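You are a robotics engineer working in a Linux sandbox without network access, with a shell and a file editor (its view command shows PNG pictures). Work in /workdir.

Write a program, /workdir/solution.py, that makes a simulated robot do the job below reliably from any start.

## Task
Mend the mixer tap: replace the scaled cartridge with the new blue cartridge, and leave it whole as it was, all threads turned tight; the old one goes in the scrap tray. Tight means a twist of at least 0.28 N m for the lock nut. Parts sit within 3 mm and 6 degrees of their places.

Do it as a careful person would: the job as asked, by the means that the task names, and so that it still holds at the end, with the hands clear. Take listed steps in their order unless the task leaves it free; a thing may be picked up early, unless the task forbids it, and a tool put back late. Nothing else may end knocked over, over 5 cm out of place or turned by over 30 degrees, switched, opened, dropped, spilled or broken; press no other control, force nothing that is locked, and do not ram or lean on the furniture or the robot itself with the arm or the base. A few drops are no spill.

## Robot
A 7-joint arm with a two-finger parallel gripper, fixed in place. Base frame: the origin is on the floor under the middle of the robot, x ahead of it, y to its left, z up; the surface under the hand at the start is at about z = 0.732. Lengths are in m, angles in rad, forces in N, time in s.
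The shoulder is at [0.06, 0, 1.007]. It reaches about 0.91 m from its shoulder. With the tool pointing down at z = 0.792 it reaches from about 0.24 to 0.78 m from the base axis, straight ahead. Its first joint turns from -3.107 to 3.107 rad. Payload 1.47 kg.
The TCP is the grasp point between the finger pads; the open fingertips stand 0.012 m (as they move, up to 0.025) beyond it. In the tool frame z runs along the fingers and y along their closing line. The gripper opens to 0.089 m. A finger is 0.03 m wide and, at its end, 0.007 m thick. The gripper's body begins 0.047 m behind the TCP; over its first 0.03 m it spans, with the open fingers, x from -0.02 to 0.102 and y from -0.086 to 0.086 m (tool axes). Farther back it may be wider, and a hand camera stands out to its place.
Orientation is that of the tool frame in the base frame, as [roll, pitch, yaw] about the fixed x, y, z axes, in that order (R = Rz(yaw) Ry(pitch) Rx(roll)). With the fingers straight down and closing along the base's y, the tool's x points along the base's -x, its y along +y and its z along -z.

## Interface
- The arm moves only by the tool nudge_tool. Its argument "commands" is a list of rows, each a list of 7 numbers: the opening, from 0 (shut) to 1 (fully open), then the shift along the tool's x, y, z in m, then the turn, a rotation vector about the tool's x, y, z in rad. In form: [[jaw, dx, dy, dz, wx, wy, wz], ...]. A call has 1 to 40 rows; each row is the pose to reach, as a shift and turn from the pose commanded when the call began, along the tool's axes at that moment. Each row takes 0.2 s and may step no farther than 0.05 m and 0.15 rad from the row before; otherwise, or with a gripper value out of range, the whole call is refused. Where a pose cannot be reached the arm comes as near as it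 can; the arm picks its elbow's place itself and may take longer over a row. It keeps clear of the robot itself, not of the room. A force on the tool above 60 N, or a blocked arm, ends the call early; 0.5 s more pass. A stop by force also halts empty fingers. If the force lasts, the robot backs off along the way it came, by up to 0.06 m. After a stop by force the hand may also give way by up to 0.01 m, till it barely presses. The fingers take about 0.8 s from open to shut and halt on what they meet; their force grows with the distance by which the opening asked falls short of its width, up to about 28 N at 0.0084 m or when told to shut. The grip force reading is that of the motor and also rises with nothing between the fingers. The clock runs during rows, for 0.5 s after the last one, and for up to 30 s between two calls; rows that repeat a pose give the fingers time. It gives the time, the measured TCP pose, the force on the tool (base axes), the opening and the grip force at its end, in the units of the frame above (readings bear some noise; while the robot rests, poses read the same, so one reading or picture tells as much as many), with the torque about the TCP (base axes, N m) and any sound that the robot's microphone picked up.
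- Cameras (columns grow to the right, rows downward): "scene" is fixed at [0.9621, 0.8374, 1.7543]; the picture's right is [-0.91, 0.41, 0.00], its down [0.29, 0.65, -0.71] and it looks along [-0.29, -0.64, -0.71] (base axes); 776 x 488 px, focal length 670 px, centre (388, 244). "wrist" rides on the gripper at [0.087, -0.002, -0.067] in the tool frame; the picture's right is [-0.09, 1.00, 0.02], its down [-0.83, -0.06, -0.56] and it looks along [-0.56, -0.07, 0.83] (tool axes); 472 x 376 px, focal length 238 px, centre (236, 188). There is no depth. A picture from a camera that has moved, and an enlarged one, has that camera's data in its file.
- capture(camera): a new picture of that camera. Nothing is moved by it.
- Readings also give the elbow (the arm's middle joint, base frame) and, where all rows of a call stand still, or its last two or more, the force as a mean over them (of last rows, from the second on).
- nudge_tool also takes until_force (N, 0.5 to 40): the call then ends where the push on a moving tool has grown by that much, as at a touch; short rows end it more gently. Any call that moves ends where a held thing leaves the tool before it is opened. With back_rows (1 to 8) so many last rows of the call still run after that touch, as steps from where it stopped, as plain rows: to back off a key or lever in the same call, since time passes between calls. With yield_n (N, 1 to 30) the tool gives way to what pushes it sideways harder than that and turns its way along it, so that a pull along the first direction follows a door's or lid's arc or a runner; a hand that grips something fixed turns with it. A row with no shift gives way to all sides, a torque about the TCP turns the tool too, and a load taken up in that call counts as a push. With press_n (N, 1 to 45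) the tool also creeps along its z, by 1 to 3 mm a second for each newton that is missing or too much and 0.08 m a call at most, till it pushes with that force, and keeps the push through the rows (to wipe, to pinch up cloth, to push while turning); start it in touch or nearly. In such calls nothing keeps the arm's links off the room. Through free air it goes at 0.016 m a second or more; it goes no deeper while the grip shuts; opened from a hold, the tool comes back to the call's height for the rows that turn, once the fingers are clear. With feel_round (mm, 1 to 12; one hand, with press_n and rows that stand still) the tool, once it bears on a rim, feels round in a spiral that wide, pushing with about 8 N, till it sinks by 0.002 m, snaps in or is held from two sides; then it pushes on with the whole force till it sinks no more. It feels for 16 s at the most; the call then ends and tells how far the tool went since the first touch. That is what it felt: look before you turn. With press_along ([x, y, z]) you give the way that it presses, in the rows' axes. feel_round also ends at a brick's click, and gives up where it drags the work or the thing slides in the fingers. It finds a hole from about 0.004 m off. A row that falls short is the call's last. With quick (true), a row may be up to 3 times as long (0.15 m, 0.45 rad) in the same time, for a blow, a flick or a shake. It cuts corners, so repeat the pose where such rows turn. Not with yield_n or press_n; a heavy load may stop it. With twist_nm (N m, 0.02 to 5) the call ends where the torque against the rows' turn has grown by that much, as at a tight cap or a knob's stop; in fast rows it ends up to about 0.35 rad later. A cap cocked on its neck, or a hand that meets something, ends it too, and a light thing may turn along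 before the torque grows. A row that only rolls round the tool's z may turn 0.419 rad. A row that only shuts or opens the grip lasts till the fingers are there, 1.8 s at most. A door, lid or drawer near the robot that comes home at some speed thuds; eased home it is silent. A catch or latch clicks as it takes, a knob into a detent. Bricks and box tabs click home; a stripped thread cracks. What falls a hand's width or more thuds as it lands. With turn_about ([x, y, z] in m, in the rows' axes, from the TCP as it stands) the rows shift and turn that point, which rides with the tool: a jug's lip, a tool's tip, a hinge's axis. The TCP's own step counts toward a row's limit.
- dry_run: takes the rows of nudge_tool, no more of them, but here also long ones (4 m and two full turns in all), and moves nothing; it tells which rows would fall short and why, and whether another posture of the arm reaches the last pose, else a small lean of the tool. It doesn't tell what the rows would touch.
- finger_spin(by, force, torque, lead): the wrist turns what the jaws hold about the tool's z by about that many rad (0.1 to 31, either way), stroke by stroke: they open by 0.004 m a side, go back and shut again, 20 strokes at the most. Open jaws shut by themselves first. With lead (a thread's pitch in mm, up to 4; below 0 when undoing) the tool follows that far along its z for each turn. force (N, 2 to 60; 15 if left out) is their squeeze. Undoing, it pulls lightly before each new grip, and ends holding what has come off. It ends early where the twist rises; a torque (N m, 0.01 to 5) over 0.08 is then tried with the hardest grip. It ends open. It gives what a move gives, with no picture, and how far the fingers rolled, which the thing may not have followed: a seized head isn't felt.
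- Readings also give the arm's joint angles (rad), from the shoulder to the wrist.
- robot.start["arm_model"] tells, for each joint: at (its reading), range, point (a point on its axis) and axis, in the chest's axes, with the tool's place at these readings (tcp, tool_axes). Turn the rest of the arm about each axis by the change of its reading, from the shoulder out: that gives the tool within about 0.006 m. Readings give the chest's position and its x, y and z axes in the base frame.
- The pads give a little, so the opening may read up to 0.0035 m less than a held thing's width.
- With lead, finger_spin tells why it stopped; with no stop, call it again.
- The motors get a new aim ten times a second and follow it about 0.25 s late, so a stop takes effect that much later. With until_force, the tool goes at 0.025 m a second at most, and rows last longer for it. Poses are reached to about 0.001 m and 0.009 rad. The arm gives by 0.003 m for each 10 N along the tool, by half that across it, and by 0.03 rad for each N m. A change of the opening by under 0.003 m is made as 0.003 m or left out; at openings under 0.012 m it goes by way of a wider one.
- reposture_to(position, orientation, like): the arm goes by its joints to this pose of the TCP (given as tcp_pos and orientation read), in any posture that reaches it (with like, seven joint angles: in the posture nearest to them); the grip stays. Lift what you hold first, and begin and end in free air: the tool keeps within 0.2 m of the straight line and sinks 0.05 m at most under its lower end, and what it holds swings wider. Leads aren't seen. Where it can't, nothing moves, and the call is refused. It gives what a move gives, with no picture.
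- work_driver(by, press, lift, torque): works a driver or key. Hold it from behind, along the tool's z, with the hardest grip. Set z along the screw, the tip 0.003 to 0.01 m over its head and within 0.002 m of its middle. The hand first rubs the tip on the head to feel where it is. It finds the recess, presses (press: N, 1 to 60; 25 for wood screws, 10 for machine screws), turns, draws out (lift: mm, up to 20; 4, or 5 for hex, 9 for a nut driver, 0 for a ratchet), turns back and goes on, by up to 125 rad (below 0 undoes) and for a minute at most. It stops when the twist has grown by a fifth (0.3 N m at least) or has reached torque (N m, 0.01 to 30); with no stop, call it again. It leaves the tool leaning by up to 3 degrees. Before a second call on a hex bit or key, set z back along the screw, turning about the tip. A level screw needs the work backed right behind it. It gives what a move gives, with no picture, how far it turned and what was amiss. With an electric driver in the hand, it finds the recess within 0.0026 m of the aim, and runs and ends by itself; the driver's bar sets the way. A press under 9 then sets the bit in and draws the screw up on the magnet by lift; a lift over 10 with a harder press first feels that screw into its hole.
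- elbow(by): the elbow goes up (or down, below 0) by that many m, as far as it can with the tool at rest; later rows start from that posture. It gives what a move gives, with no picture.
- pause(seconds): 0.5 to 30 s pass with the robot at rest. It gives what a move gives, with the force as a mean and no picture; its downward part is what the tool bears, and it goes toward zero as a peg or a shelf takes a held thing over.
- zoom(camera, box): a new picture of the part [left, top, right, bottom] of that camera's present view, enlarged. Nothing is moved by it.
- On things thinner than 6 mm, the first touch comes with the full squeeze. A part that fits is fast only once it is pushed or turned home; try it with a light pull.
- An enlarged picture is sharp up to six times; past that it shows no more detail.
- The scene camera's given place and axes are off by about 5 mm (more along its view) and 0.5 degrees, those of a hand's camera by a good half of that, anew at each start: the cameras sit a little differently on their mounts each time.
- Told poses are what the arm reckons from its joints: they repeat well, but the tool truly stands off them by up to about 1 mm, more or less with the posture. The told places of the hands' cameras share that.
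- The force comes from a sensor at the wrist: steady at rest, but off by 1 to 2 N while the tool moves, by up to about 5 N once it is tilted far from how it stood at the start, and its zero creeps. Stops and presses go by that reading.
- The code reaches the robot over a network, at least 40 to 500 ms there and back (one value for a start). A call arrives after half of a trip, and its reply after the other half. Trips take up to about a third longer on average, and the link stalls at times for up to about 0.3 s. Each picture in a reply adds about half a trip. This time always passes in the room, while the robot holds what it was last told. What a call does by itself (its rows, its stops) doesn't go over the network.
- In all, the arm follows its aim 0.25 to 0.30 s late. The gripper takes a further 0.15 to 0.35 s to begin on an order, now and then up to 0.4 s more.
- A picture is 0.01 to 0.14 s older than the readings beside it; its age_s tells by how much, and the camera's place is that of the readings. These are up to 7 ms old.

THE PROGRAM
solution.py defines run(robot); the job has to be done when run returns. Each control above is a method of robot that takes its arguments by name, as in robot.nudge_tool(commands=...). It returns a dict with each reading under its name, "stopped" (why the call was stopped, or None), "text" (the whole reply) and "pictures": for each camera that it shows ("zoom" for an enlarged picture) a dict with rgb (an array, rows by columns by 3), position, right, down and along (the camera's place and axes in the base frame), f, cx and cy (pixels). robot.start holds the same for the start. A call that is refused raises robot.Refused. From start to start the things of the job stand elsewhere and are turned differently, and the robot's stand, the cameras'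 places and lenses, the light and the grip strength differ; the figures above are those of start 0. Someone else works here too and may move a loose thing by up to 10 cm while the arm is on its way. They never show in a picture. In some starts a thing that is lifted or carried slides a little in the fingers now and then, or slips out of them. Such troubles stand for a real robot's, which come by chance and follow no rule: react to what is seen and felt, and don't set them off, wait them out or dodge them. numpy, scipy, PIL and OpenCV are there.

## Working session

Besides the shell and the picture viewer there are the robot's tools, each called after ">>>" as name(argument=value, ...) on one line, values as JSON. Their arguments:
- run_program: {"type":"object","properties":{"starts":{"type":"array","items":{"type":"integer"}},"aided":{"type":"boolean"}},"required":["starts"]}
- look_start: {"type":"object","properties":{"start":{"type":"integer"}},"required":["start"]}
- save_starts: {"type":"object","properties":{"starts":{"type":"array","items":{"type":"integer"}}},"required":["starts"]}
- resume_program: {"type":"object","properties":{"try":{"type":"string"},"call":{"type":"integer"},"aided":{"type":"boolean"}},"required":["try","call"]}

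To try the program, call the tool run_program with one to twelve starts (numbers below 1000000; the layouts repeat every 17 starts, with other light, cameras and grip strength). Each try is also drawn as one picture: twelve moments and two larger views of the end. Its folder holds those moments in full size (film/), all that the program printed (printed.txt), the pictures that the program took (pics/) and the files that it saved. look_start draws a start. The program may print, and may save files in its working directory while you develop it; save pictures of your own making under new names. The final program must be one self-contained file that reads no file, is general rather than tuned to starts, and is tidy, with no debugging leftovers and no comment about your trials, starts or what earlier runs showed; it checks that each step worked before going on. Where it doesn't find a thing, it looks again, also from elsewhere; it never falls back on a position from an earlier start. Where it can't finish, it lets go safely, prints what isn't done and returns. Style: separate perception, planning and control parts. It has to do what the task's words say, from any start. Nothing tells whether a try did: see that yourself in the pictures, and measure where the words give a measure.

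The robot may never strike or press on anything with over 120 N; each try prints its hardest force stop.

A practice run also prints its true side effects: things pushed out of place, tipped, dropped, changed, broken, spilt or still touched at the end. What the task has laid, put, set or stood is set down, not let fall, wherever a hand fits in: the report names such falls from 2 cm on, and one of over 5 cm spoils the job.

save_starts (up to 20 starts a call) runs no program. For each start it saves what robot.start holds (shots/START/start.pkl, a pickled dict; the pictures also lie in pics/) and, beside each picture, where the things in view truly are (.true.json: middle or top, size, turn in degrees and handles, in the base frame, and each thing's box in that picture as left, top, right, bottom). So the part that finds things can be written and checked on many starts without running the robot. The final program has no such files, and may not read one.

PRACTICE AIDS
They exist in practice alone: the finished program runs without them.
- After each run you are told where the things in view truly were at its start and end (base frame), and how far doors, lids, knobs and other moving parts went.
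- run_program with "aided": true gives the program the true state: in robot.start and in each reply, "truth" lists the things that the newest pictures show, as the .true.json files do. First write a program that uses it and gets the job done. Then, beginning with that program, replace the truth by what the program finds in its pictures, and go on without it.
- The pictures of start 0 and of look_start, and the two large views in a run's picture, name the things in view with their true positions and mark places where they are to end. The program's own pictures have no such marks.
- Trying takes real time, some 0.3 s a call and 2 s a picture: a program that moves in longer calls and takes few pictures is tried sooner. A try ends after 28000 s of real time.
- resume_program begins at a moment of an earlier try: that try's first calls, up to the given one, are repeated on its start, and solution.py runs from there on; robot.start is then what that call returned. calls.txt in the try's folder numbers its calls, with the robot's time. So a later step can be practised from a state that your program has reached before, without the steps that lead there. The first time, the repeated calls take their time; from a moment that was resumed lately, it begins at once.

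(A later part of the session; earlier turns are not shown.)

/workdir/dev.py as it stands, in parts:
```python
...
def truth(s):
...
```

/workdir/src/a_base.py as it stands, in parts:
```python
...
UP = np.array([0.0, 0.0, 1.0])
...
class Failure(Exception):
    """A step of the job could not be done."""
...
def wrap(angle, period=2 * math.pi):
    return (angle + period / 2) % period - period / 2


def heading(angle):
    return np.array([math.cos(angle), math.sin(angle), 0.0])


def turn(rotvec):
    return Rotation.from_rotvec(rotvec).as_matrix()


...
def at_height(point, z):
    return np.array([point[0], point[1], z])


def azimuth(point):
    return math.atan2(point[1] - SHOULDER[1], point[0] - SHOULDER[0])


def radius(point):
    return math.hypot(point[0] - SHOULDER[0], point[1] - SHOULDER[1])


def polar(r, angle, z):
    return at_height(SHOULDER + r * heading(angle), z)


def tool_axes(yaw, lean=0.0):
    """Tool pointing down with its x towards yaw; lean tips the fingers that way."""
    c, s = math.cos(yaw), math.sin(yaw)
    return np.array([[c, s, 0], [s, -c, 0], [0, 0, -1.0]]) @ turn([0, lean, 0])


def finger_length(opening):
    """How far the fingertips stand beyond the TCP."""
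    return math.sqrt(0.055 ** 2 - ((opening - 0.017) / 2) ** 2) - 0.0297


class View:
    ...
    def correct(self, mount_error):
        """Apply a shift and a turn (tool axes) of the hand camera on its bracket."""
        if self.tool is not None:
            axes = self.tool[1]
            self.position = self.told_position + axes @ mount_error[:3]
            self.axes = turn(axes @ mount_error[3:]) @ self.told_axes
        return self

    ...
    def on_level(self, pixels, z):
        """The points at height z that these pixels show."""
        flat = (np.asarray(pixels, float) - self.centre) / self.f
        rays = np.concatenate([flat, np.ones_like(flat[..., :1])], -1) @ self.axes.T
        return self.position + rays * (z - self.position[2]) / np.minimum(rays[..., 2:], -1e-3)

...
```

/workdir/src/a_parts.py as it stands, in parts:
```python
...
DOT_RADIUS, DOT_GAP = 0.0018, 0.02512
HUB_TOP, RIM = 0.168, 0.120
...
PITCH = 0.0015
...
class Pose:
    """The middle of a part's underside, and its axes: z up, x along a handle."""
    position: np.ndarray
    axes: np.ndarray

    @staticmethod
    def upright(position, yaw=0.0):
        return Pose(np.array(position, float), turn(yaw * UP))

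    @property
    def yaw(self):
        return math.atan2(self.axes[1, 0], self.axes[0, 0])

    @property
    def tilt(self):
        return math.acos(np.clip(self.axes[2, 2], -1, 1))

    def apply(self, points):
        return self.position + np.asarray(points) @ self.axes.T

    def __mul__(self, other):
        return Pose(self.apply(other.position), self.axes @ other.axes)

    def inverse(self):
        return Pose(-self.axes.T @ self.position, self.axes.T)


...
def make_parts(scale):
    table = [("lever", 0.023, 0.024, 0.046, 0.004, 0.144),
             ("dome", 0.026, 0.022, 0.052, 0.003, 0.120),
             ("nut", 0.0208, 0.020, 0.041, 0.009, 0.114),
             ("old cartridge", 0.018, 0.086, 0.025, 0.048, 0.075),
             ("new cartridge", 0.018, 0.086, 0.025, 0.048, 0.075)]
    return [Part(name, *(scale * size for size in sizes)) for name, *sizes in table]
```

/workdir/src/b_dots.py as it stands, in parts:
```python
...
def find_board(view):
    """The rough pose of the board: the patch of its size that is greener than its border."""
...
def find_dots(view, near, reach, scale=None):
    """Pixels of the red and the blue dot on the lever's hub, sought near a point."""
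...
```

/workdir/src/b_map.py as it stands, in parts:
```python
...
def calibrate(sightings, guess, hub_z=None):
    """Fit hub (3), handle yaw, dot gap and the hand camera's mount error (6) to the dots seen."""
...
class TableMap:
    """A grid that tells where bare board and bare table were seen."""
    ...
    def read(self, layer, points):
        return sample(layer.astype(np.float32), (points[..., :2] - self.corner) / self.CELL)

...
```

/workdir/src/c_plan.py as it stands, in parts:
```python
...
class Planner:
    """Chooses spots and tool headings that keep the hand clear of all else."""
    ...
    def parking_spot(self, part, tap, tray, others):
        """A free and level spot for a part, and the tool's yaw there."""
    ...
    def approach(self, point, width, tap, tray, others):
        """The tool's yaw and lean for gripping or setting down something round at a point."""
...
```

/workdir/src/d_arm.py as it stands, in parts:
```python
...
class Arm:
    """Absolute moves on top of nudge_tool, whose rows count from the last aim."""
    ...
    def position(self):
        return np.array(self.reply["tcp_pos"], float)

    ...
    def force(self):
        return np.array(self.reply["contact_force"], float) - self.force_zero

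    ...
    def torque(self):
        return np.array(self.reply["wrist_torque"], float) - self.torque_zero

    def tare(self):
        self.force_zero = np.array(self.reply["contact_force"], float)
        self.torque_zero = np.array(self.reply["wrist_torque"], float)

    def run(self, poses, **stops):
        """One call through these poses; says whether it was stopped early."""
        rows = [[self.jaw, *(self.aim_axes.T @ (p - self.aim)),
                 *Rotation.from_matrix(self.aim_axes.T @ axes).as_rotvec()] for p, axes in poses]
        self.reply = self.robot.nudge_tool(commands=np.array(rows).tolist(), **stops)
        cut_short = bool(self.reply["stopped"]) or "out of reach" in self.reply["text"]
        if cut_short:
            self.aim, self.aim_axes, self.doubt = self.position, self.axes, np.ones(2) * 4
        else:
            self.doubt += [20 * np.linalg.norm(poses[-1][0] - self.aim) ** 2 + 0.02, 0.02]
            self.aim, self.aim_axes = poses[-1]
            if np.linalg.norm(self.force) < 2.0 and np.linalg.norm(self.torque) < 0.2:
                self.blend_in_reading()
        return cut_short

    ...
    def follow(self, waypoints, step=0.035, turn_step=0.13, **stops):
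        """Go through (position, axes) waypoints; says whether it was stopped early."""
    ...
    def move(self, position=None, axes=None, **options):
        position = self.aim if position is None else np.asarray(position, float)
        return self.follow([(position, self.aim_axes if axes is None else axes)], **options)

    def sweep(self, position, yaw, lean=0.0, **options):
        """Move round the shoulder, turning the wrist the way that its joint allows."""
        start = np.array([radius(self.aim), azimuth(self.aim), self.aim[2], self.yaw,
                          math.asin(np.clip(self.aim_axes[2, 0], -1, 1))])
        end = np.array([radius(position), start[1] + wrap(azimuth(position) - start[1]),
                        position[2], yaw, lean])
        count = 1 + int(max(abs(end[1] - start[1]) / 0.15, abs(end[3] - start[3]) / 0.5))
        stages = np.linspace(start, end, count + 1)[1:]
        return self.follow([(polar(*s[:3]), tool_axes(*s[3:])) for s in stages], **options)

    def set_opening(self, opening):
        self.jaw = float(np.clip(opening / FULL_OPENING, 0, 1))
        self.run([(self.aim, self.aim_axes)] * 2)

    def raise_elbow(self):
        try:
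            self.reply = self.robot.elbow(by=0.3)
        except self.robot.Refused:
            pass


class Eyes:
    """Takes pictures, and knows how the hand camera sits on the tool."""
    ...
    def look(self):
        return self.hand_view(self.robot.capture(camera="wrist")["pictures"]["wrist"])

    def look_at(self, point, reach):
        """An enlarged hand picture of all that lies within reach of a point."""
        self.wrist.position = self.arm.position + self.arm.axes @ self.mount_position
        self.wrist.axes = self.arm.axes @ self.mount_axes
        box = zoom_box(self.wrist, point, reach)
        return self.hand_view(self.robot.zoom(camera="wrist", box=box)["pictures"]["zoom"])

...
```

View /workdir/pics/a.png

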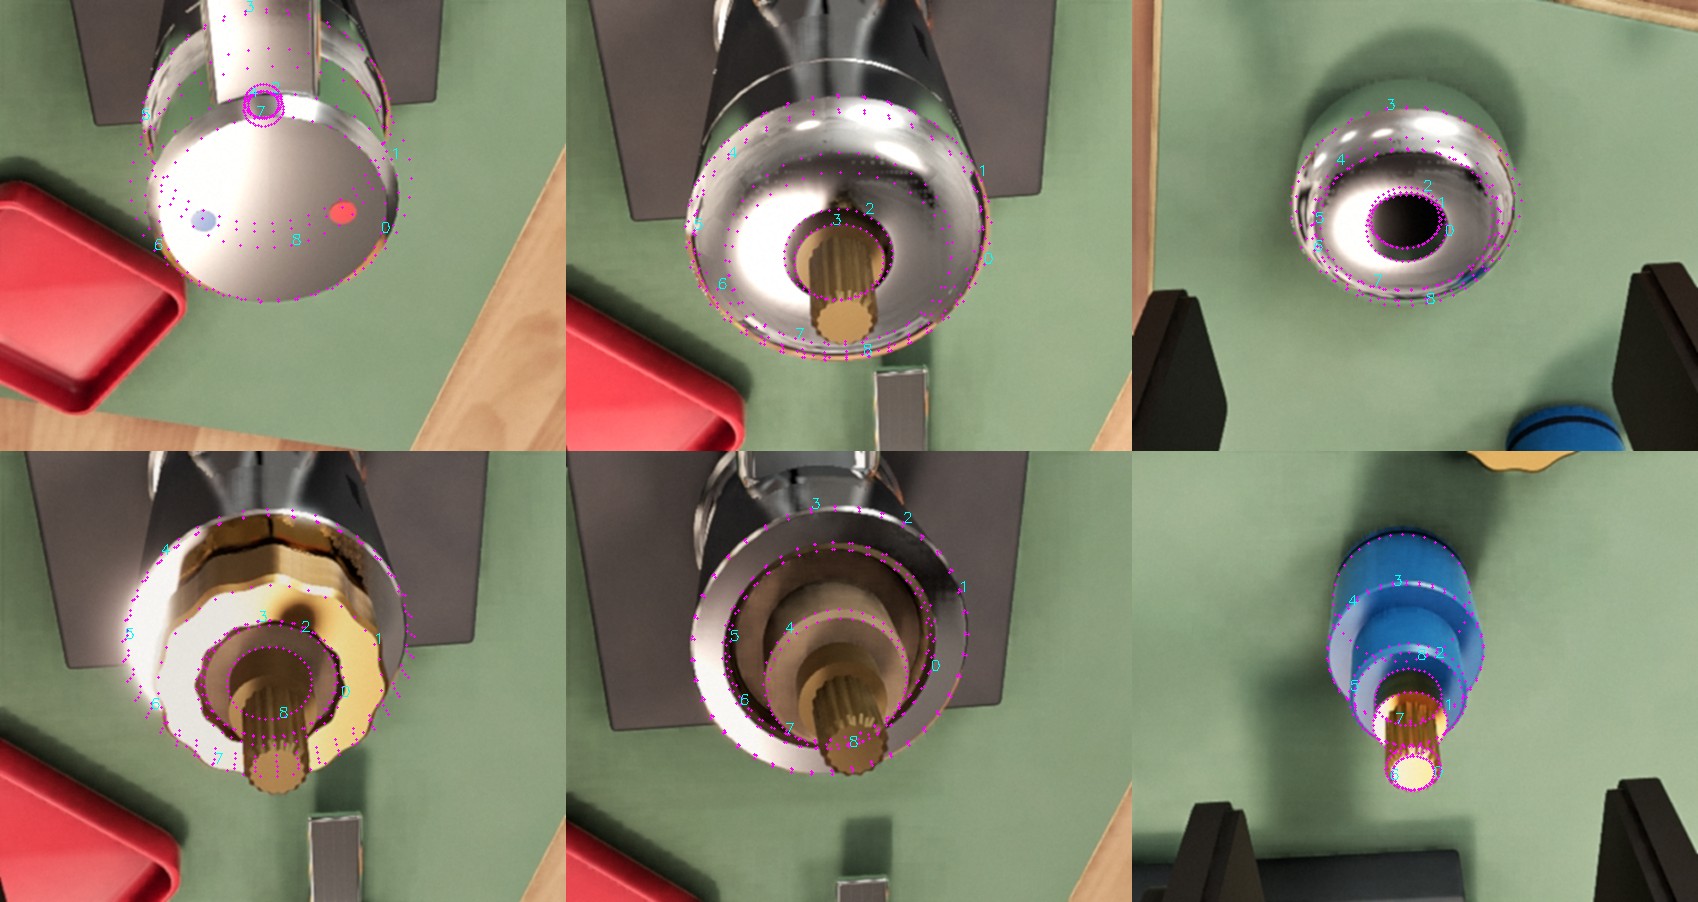

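```bash
cd /workdir && python3 - <<'E'
s=open('src/d_arm.py').read()
s=s.replace('''        if cut_short:
            self.aim, self.aim_axes, self.doubt = self.position, self.axes, np.ones(2) * 4
''','''        if "on the row's line" in self.reply["text"]:
            way = poses[-1][0] - self.aim
            self.aim = self.aim + way * ((self.position - self.aim) @ way) / (way @ way + 1e-12)
            self.doubt[0] += 0.3
        elif cut_short:
            self.aim, self.aim_axes, self.doubt = self.position, self.axes, np.ones(2) * 4
''')
s=s.replace('''    @property
    def yaw(self):''','''    @property
    def pose(self):
        return Pose(self.position, self.axes)

    @property
    def lean(self):
        return math.asin(np.clip(self.aim_axes[2, 0], -1, 1))

    @property
    def yaw(self):''')
s=s.replace('''self.aim[2], self.yaw,
                          math.asin(np.clip(self.aim_axes[2, 0], -1, 1))])''','''self.aim[2], self.yaw, self.lean])''')
s=s.replace('''    def raise_elbow(self):''','''    def close_in(self, position, axes=None):
        """Come down on a pose, taking out the error that shows shortly before it."""
        self.move(position + 0.006 * UP, axes, step=0.02)
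        self.move(at_height(self.aim + position - self.position, position[2]))

    def feel_down(self, depth, force=3.0, step=0.002):
        """Go down by depth at most; says whether something was met."""
        return self.move(self.aim - depth * UP, step=step, until_force=force)

    def slide(self, distance, force_limit, step=0.004):
        """Pull up or push down, giving way to the sides; says whether it got that far."""
        way, start = math.copysign(1, distance), self.position[2]
        for _ in range(20 + int(abs(distance) / step)):
            left = abs(distance) - way * (self.position[2] - start)
            if left < 0.0003:
                return True
            if -way * self.force[2] > force_limit:
                break
            shift = at_height(0.0003 * self.force, way * min(step, left + 0.001))
            if self.move(self.aim + shift, step=0.002):
                break
        return False

    def relax(self):
        """Move the aim so that the hand neither pushes nor pulls on what it grips."""
        for _ in range(4):
            if np.linalg.norm(self.force) < 1.5:
                break
            self.move(self.aim + self.force * [0.0003, 0.0003, 0.0006], step=0.004)

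    def screw(self, pivot, angle, pitch, turn_step, **stops):
        """Turn about an upright axis, rising with a right-hand thread."""
        stages = np.linspace(0, angle, 1 + math.ceil(abs(angle) / turn_step))[1:]
        return self.follow([(pivot + turn(a * UP) @ (self.aim - pivot) + a * pitch / math.tau * UP,
                             turn(a * UP) @ self.aim_axes) for a in stages], turn_step=0.4, **stops)

    def raise_elbow(self):''')
open('src/d_arm.py','w').write(s)
s=open('src/a_parts.py').read()
s=s.replace('''("new cartridge", 0.018, 0.086, 0.025, 0.048, 0.075)''','''("new cartridge", 0.018, 0.086, 0.025, 0.043, 0.075)''')
open('src/a_parts.py','w').write(s)
E
cat > src/e_job.py <<'E'
# ----------------------------------------------------------------------------
# The job
# ----------------------------------------------------------------------------

SURVEY_Z, SURVEY_LEAN = 1.07, 0.45
FINGER_GAP = 0.018      # the opening beyond a part's width, coming and going
STROKE = math.radians(300)


class Job:
    def __init__(self, robot):
        self.arm = Arm(robot)
        self.eyes = Eyes(robot, self.arm)
        self.held, self.in_hand = None, None
        self.bore_empty = False

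    def level(self, height):
        """The point on the tap's axis at a nominal height over the board."""
        return self.tap.position + height * self.scale * UP

    def others(self, part):
        return [p for p in self.parts if p is not part and p.pose is not None]

    def tap_yaw(self):
        return azimuth(self.tap.position) + wrap(self.tap.yaw - azimuth(self.tap.position))

    # Getting to know the place

    def survey(self):
        arm, views = self.arm, []
        arm.move(at_height(arm.aim, max(arm.aim[2], SURVEY_Z)))
        for offset in (-0.5, 0.5, 0.0):
            angle = azimuth(self.board.position) + offset
            reach = min(radius(self.board.position) - 0.06 - 0.1 * abs(offset), 0.62)
            arm.sweep(polar(reach, angle, SURVEY_Z), angle, SURVEY_LEAN)
            views.append(self.eyes.look())
        return views

    def measure_tap(self):
        arm, eyes = self.arm, self.eyes
        near = at_height(self.board.position - 0.035 * heading(azimuth(self.board.position)),
                         self.board.position[2] + HUB_TOP)
        view = eyes.look_at(near, 0.1)
        dots = find_dots(view, near, 0.13)
        if dots is None:
            raise Failure("the lever was not found")
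        red, blue = view.on_level(dots, near[2])
        fit = np.r_[(red + blue) / 2, math.atan2(*(red - blue)[1::-1]) + math.pi / 2,
                    DOT_GAP, np.zeros(6)]
        sightings = [(view, dots)]
        for offset, above, back in ((-1.5, 0.085, 0), (-1.5, 0.035, 0), (0, 0.035, 0),
                                    (2.7, 0.035, 0), (1.5, 0.07, 0.06), (1.5, 0.035, 0)):
            yaw = azimuth(fit) + offset
            arm.sweep(fit[:3] + above * UP - back * heading(yaw), yaw)
            view = eyes.look_at(fit[:3], 0.035)
            dots = find_dots(view, fit[:3], 0.04)
            if dots is not None:
                sightings.append((view, dots))
                fit = calibrate(sightings, fit)
                eyes.mount_error = fit[5:]
        hub_z = self.touch(fit[:3] + 0.008 * UP, 0.0, 0.02)
        fit = calibrate(sightings, fit, hub_z)
        eyes.mount_error, self.scale = fit[5:], fit[4] / DOT_GAP
        self.tap = Pose.upright(at_height(fit, hub_z - HUB_TOP * self.scale), fit[3])
        self.board.position[2] = self.tap.position[2]

    def touch(self, start, opening, depth):
        """The height at which the fingertips, coming down from start, meet something."""
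        arm = self.arm
        arm.set_opening(opening)
        arm.close_in(start + finger_length(opening) * UP)
        arm.tare()
        if not arm.feel_down(depth):
            raise Failure("nothing was felt where a part should be")
        height = arm.position[2] - finger_length(opening)
        arm.move(arm.aim + 0.012 * UP)
        return height

    def prepare(self):
        self.board = find_board(self.eyes.scene)
        views = self.survey()
        self.arm.raise_elbow()
        self.measure_tap()
        views = [view.correct(self.eyes.mount_error) for view in views]
        self.ground = TableMap(views, self.board)
        self.parts = make_parts(self.scale)
        self.lever, self.dome, self.nut, self.old, self.new = self.parts
        self.first_places(views)
        self.planner = Planner(self.ground, self.tap, self.scale, self.tray, self.new.pose.position)
        self.track_tap()

    # Moving about

    def clear_height(self):
        """A height of the TCP at which the hand and its load pass over the tap."""
        hang = 0.026 if self.held is None else max(0.026, self.in_hand.position[2])
        return self.level(RIM if self.bore_empty else HUB_TOP)[2] + hang + 0.02

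    def travel(self, point, yaw, lean=0.0):
        """Up, round the shoulder on the outer of the two radii, and over a point."""
        arm, z = self.arm, self.clear_height()
        if np.linalg.norm((point - arm.aim)[:2]) < 0.01 and abs(yaw - arm.yaw) < 0.05:
            return
        if arm.aim[2] < z:
            arm.move(at_height(arm.aim, z))
        if radius(point) < radius(arm.aim) - 0.05:
            arm.sweep(polar(min(radius(arm.aim), 0.67), azimuth(point), z), yaw, lean)
        elif radius(point) > radius(arm.aim) + 0.05:
            arm.move(polar(min(radius(point), 0.67), azimuth(arm.aim), z))
        arm.sweep(at_height(point, z), yaw, lean)

    def grip_point(self, part, foot, lean=0.0):
        """Where the TCP goes to grip a standing part."""
        tips = foot + (part.grip_height + 0.013 * math.sin(lean)) * UP
        return tips + finger_length(part.grip_width) * math.cos(lean) * UP

    def grip(self, part, pose):
        self.arm.tare()
        self.arm.set_opening(0)
        if abs(self.arm.opening - part.grip_width + 0.0015) > 0.004:
            raise Failure(f"the {part.name} was not gripped")
        self.held, self.in_hand = part, self.arm.pose.inverse() * pose
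        part.pose = None

    def release(self):
        self.arm.set_opening(self.held.grip_width + FINGER_GAP)
        self.held = None

    def holding_pose(self, foot, yaw):
        """The tool's pose that stands the held part upright at foot, the tool near a yaw."""
        axes = tool_axes(yaw)
        axis = axes @ self.in_hand.axes[:, 2]
        axes = Rotation.align_vectors([UP], [axis])[0].as_matrix() @ axes
        if self.held is self.lever:
            axes = turn(wrap(yaw - Pose(foot, axes @ self.in_hand.axes).yaw) * UP) @ axes
        return Pose(foot - axes @ self.in_hand.position, axes)

    def carry(self, foot, yaw):
        """Bring the held part to hang upright at foot."""
        tool = self.holding_pose(foot, yaw)
        self.travel(tool.position, yaw, math.asin(tool.axes[2, 0]))
        self.see_in_hand()
        tool = self.holding_pose(foot, yaw)
        self.arm.move(at_height(tool.position, self.arm.aim[2]), tool.axes)
        self.arm.close_in(tool.position)
        self.arm.tare()

    def set_down(self, spot, yaw):
        arm, part = self.arm, self.held
        self.carry(spot + 0.008 * UP, yaw)
        if not arm.feel_down(0.025):
            raise Failure(f"the {part.name} found no ground")
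        part.pose = arm.pose * self.in_hand
        self.release()
        arm.move(arm.aim + (part.height + 0.02) * UP)
        self.find(part)

    def park(self):
        part = self.held
        self.set_down(*self.planner.parking_spot(part, self.tap, self.tray, self.others(part)))

    def pick_up(self, part):
        arm = self.arm
        for _ in range(4):
            expected = part.pose
            if part is self.lever:
                outward = azimuth(expected.position)
                yaw, lean = outward + wrap(expected.yaw - outward), 0.0
            else:
                yaw, lean = self.planner.approach(self.grip_point(part, expected.position),
                                                  part.grip_width, self.tap, self.tray,
                                                  self.others(part))
            self.travel(expected.position, yaw, lean)
            arm.set_opening(part.grip_width + FINGER_GAP + 0.006)
            if np.linalg.norm(self.find(part).position - expected.position) > 0.01:
                continue
            above = part.height - part.grip_height + 0.015
            arm.close_in(self.grip_point(part, part.pose.position, lean) + above * UP)
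            if np.linalg.norm(self.find(part).position - expected.position) > 0.01:
                continue
            goal = self.grip_point(part, part.pose.position, lean)
            arm.tare()
            if arm.move(arm.aim + goal - arm.position, step=0.004, until_force=4):
                continue
            expected = part.pose
            if np.linalg.norm(self.find(part).position - expected.position) > 0.003:
                continue
            self.grip(part, part.pose)
            arm.move(arm.aim + 0.03 * UP, step=0.01)
            self.see_in_hand()
            return
        raise Failure(f"the {part.name} could not be picked up")

    # Taking the tap apart

    def reach_for(self, part, yaw, extra=0.0):
        """Put the open fingers round a part that sits in the tap."""
        seat = self.tap.position + part.seat * UP
        goal = self.grip_point(part, seat) + extra * UP
        self.travel(goal, yaw)
        self.arm.set_opening(part.grip_width + FINGER_GAP)
        self.arm.close_in(goal)
        return Pose.upright(seat + extra * UP, self.tap.yaw)

    def pull_off(self, part, way):
        self.grip(part, self.reach_for(part, self.tap_yaw()))
        self.see_in_hand()
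        if not self.arm.slide(way, 40):
            raise Failure(f"the {part.name} did not come off")
        self.arm.relax()
        self.arm.move(at_height(self.arm.aim, self.clear_height()), step=0.015)
        self.see_in_hand()

    def unscrew_nut(self):
        arm, outward = self.arm, azimuth(self.tap.position)
        for _ in range(8):
            self.travel(self.tap.position, outward - STROKE / 2) if False else None
            self.grip_nut(outward - STROKE / 2, 0.0005)
            arm.screw(self.tap.position, 0.4, PITCH, 0.05)
            arm.screw(self.tap.position, STROKE - 0.4, PITCH, 0.3)
            arm.relax()
            if arm.slide(0.004, 4.0):
                arm.move(at_height(arm.aim, self.clear_height()), step=0.008)
                self.see_in_hand()
                return
            arm.relax()
            self.release()
        raise Failure("the lock nut did not come off")

    def grip_nut(self, yaw, extra):
        arm, nut = self.arm, self.nut
        seat = self.tap.position + (nut.seat + extra) * UP
        goal = self.grip_point(nut, seat)
        if np.linalg.norm((goal - arm.aim)[:2]) > 0.01:
            self.travel(goal, yaw)
        arm.set_opening(nut.grip_width + FINGER_GAP)
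        arm.move(goal + 0.006 * UP)
        arm.screw(self.tap.position, yaw - arm.yaw, 0.0, 0.39)
        arm.close_in(goal, tool_axes(yaw))
        self.grip(nut, Pose.upright(seat))
        arm.relax()

    def scrap_old_cartridge(self):
        yaw, lean = self.planner.approach(self.tray + 0.075 * UP, self.old.grip_width, self.tap,
                                          None, self.others(self.old))
        self.travel(self.tray - 0.03 * heading(yaw), yaw)
        self.find_tray()
        self.set_down(self.tray, yaw)

    # Putting it together

    def press_home(self, top, opening):
        """Press on the top of a part with the fingertips; gives how high it then stands."""
        arm = self.arm
        height = self.touch(top + 0.012 * UP, opening, 0.02)
        arm.move(arm.aim - 0.012 * UP)
        arm.slide(top[2] - height - 0.004, 34, step=0.006)
        arm.move(at_height(top, arm.position[2] + 0.006), step=0.008)
        return self.touch(top + 0.004 * UP, opening, 0.012) - top[2]

    def insert_cartridge(self):
        arm, part = self.arm, self.new
        yaw = azimuth(self.tap.position) if arm.lean > 0.1 else self.tap_yaw()
        self.carry(self.level(RIM) + 0.004 * UP, yaw)
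        arm.feel_down(0.016)
        foot = (arm.pose * self.in_hand).position[2]
        self.note("cartridge contact", foot - self.level(RIM)[2])
        arm.slide(self.level(RIM)[2] - part.grip_height + 0.004 - foot, 38)
        arm.relax()
        self.note("cartridge in", (arm.pose * self.in_hand).position - self.level(RIM))
        self.release()
        self.bore_empty = False
        arm.move(at_height(arm.aim, self.clear_height()))
        self.track_tap()
        arm.sweep(at_height(self.tap.position, self.clear_height()), self.tap_yaw())
        self.note("stem", self.press_home(self.tap.position + (part.seat + part.height) * UP, 0.0))

    def screw_on_nut(self):
        arm, outward = self.arm, azimuth(self.tap.position)
        self.carry(self.level(0.141), outward + STROKE / 2)
        arm.feel_down(0.03)
        self.note("nut contact", (arm.pose * self.in_hand).position - self.level(RIM))
        arm.move(arm.aim - 0.002 * UP)
        for stroke in range(7):
            if stroke:
                self.grip_nut(outward + STROKE / 2, 0.0015)
            if arm.screw(self.tap.position, -STROKE, PITCH, 0.25 if stroke < 2 else 0.08, twist_nm=0.25):
                break
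            self.release()
        else:
            raise Failure("the lock nut did not tighten")
        self.note("turns", (stroke * STROKE + outward + STROKE / 2 - arm.yaw) / math.tau)
        if arm.yaw < outward - STROKE / 2 + 0.3:
            self.release()
            self.grip_nut(outward, 0.0)
        arm.relax()
        for _ in range(12):
            arm.screw(self.tap.position, -0.035, 0.0, 0.035)
            self.note("twist", arm.torque[2], arm.opening)
            if arm.torque[2] > 0.5:
                break
        self.release()
        arm.move(at_height(self.tap.position, self.level(0.145)[2] + 0.025))
        self.note("nut top", self.touch(self.level(0.141), 0.031 * self.scale, 0.015) - self.level(0.134)[2])

    def push_on(self, part, above, opening):
        arm = self.arm
        seat = self.tap.position + part.seat * UP
        self.carry(seat + above * UP, self.tap_yaw())
        arm.feel_down(above + 0.002)
        foot = (arm.pose * self.in_hand).position[2]
        self.note(part.name + " contact", foot - seat[2])
        arm.slide(seat[2] - foot - 0.001, 21, step=0.003)
        arm.relax()
        self.release()
        arm.move(at_height(self.tap.position, seat[2] + part.height + 0.04))
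        self.note(part.name + " top", self.press_home(seat + part.height * UP, opening))

    def run(self):
        self.prepare()
        self.pull_off(self.lever, 0.02)
        self.park()
        self.track_tap()
        self.pull_off(self.dome, 0.016)
        self.park()
        self.track_tap()
        self.unscrew_nut()
        self.park()
        self.track_tap()
        self.bore_empty = True
        self.pull_off(self.old, 0.049 * self.scale)
        self.scrap_old_cartridge()
        self.track_tap()
        self.pick_up(self.new)
        self.insert_cartridge()
        self.track_tap()
        self.pick_up(self.nut)
        self.screw_on_nut()
        self.track_tap()
        self.pick_up(self.dome)
        self.push_on(self.dome, 0.025, 0.022 * self.scale)
        self.track_tap()
        self.pick_up(self.lever)
        self.push_on(self.lever, 0.021, 0.0)
        self.track_tap()

E
cat > src/x_aided.py <<'E'
import pickle, traceback
np.set_printoptions(precision=4,suppress=True,linewidth=200)
NAMES={'lever':'tap lever','dome':'cover dome','nut':'lock nut','old cartridge':'scaled cartridge','new cartridge':'blue cartridge'}
class Spy:
    def __init__(s,robot):
        s.r=robot; s.start=robot.start; s.Refused=robot.Refused; s.truth={}; s.log=open('log.txt','w'); s.n=0; s.take(robot.start)
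    def take(s,rep):
        for t in rep.get('truth') or []: s.truth.setdefault(t['name'],{}).update(t,n=s.n)
    def __getattr__(s,name):
        def call(**kw):
            rep=getattr(s.r,name)(**kw); s.n+=1
            if name in('capture','zoom'): s.take(rep)
            import sys
            f=sys._getframe(1); st=[]
            while f and f.f_code.co_name!='<module>':
                if f.f_code.co_name not in('run','follow','move'): st.append(f.f_code.co_name)
                f=f.f_back
            skip=('t','tcp_pos','orientation','contact_force','wrist_torque','grip_width','gripper_force','joint angles','elbow','chest position','chest axes',"joints allow a turn about the tool's z of",'truth')
            ex=' | '.join(l[:110] for l in rep['text'].split('\n') if l.split(':')[0] not in skip) if name not in('capture','zoom') else ''
            print(s.n,name[:5],'<'.join(st[:4]),'t',rep.get('t'),'p',rep.get('tcp_pos'),'F',rep.get('contact_force'),'T',rep.get('wrist_torque'),'w',rep.get('grip_width'),'e',(rep.get('elbow') or [0,0,0])[2],ex,file=s.log,flush=True)
            return rep
        return call
class Aided(Job):
    def __init__(s,robot):
        s.spy=Spy(robot); s.rec=[]; super().__init__(s.spy)
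    def note(s,*a): print('#',s.spy.n,*[np.round(x,4) if not isinstance(x,str) else x for x in a],file=s.spy.log,flush=True)
    def keep(s,kind,name,view,guess):
        s.rec.append(dict(kind=kind,name=name,view=dict(view.__dict__),guess=(guess.position,guess.axes),truth={k:dict(v) for k,v in s.spy.truth.items()},n=s.spy.n,scale=s.scale,opening=s.arm.opening,zb=s.tap.position[2],tap=(s.tap.position,s.tap.axes)))
    def true_pose(s,part):
        t=s.spy.truth.get(NAMES[part.name])
        if t is None or t['n']!=s.spy.n: s.note('no truth',part.name); return None
        c=np.array(t['centre']); yaw=math.radians(t['yaw']+270)
        if t['tilt']>1: s.note('tilt',part.name,t['tilt'])
        if part is s.lever: return Pose.upright(c-s.scale*(0.0355*heading(yaw)+.013*UP),yaw)
        return Pose.upright(c-part.height/2*UP)
    def first_places(s,views):
        s.surveys=[dict(v.__dict__) for v in views]
        s.tray=np.array(s.spy.truth['scrap tray']['top']); s.new.pose=Pose.upright(at_height(s.spy.truth['blue cartridge']['centre'],s.tap.position[2]))
    def find(s,part):
        far=s.arm.aim[2]-part.pose.position[2]>part.height+.09
        v=s.eyes.look_at(part.pose.apply(part.height/2*UP),.13 if far else .03+part.height/2.5); s.keep('ground',part.name,v,part.pose)
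        p=s.true_pose(part)
        if p is not None and np.linalg.norm(p.position-part.pose.position)>.0018: s.note('MOVED',part.name,p.position-part.pose.position); part.pose=p
        return part.pose
    def see_in_hand(s):
        part=s.held
        if s.arm.opening<part.grip_width-.008: raise Failure('lost '+part.name)
        g=s.arm.pose*s.in_hand; v=s.eyes.look_at(g.apply(part.height/2*UP),.03+part.height/3); s.keep('hand',part.name,v,g)
        p=s.true_pose(part)
        if p is not None and np.linalg.norm(p.position-g.position)>.0015: s.note('SLID',part.name,s.arm.axes.T@(p.position-g.position)); s.in_hand=s.arm.pose.inverse()*Pose(p.position,g.axes)
    def track_tap(s):
        yaw=s.tap_yaw(); over=at_height(s.tap.position-.05*heading(yaw),s.level(HUB_TOP)[2]+.046)
        s.travel(over,yaw); s.arm.move(over); s.arm.set_opening(.089)
        v=s.eyes.look(); s.keep('tap','tap',v,s.tap)
        t=s.spy.truth['mixer tap']; y=math.radians(t['yaw']+270); c=at_height(np.array(t['centre'])-.0332*s.scale*heading(y),s.tap.position[2])
        s.note('tap',c-s.tap.position,math.degrees(wrap(y-s.tap.yaw)))
        if np.linalg.norm(c-s.tap.position)>.0016: s.tap=Pose.upright(c,y)
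        v=s.eyes.look_at(s.level(.14),.045); s.keep('top','tap',v,s.tap)
    def find_tray(s):
        v=s.eyes.look_at(s.tray,.15); s.keep('tray','tray',v,Pose.upright(s.tray))
        t=np.array(s.spy.truth['scrap tray']['top'])
        if np.linalg.norm(t-s.tray)>.002: s.note('MOVED tray',t-s.tray)
        s.tray=t
def run(robot):
    j=Aided(robot)
    try: j.run(); print('done')
    except Failure as e: print('FAIL',e)
    except Exception: print(traceback.format_exc()[-600:])
    finally: pickle.dump(dict(rec=j.rec,surveys=getattr(j,'surveys',None),board=(j.board.position,j.board.axes)),open('rec.pkl','wb'))
E
cat > build.sh <<'E'
#!/bin/bash
cd /workdir/src; cat $(cat order.txt) "$@" > ../solution.py; python3 -m pyflakes ../solution.py 2>/dev/null | head; python3 -m py_compile ../solution.py
E
chmod +x build.sh; echo "a_base.py a_parts.py b_dots.py b_map.py c_plan.py d_arm.py e_job.py" > src/order.txt; ./build.sh x_aided.py
```

```text
(no output)
```

>>> run_program(starts=[0,9], aided=true)

```text
start 0: the program ran to its end; ended at 776 s after 454 calls; force stops 0; side effects: none; picture: runs/023_start0/film.png
truly, at the start (base frame, m): blue cartridge middle [0.641, 0.292, 0.785], turned -80.0 degrees; cover dome middle [0.646, 0.092, 0.873], turned -165.0 degrees; tap lever middle [0.637, 0.126, 0.899], turned -165.0 degrees; scrap tray top [0.588, -0.082, 0.746], turned 64.0 degrees; mixer tap leaflet middle [0.377, 0.151, 0.865], turned 91.0 degrees
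truly, at the end (base frame, m): cover dome middle [0.647, 0.092, 0.873], turned -103.0 degrees; tap lever middle [0.638, 0.127, 0.899], turned -165.0 degrees; scaled cartridge middle [0.589, -0.082, 0.788], turned 76.0 degrees; scrap tray top [0.588, -0.082, 0.746], turned 64.0 degrees; mixer tap middle [0.638, 0.124, 0.802], turned -165.0 degrees; green work board middle [0.647, 0.132, 0.737], turned 89.0 degrees; scrap tray middle [0.588, -0.082, 0.752], turned 64.0 degrees; mixer tap leaflet middle [0.377, 0.151, 0.865], turned 91.0 degrees
done

start 9: the program ran to its end; ended at 622 s after 448 calls; force stops 0; side effects: none; picture: runs/023_start9/film.png
truly, at the start (base frame, m): blue cartridge middle [0.237, 0.704, 0.782], turned 172.0 degrees; cover dome middle [0.424, 0.499, 0.864], turned -148.0 degrees; tap lever middle [0.406, 0.527, 0.889], turned -148.0 degrees; scrap tray top [0.527, 0.37, 0.746], turned 100.0 degrees; mixer tap leaflet middle [0.243, 0.327, 0.865], turned 139.0 degrees; mixer tap middle [0.407, 0.525, 0.798], turned -148.0 degrees; scrap tray middle [0.527, 0.37, 0.752], turned 100.0 degrees; green work board middle [0.41, 0.546, 0.737], turned 137.0 degrees
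truly, at the end (base frame, m): cover dome middle [0.425, 0.501, 0.864], turned -169.0 degrees; tap lever middle [0.407, 0.528, 0.889], turned -147.0 degrees; scaled cartridge middle [0.527, 0.37, 0.786], turned 128.0 degrees; scrap tray top [0.527, 0.371, 0.746], turned 100.0 degrees; mixer tap middle [0.408, 0.527, 0.798], turned -148.0 degrees; scrap tray middle [0.527, 0.371, 0.752], turned 100.0 degrees; green work board middle [0.41, 0.547, 0.737], turned 137.0 degrees; mixer tap leaflet middle [0.243, 0.327, 0.865], turned 139.0 degrees
done
```

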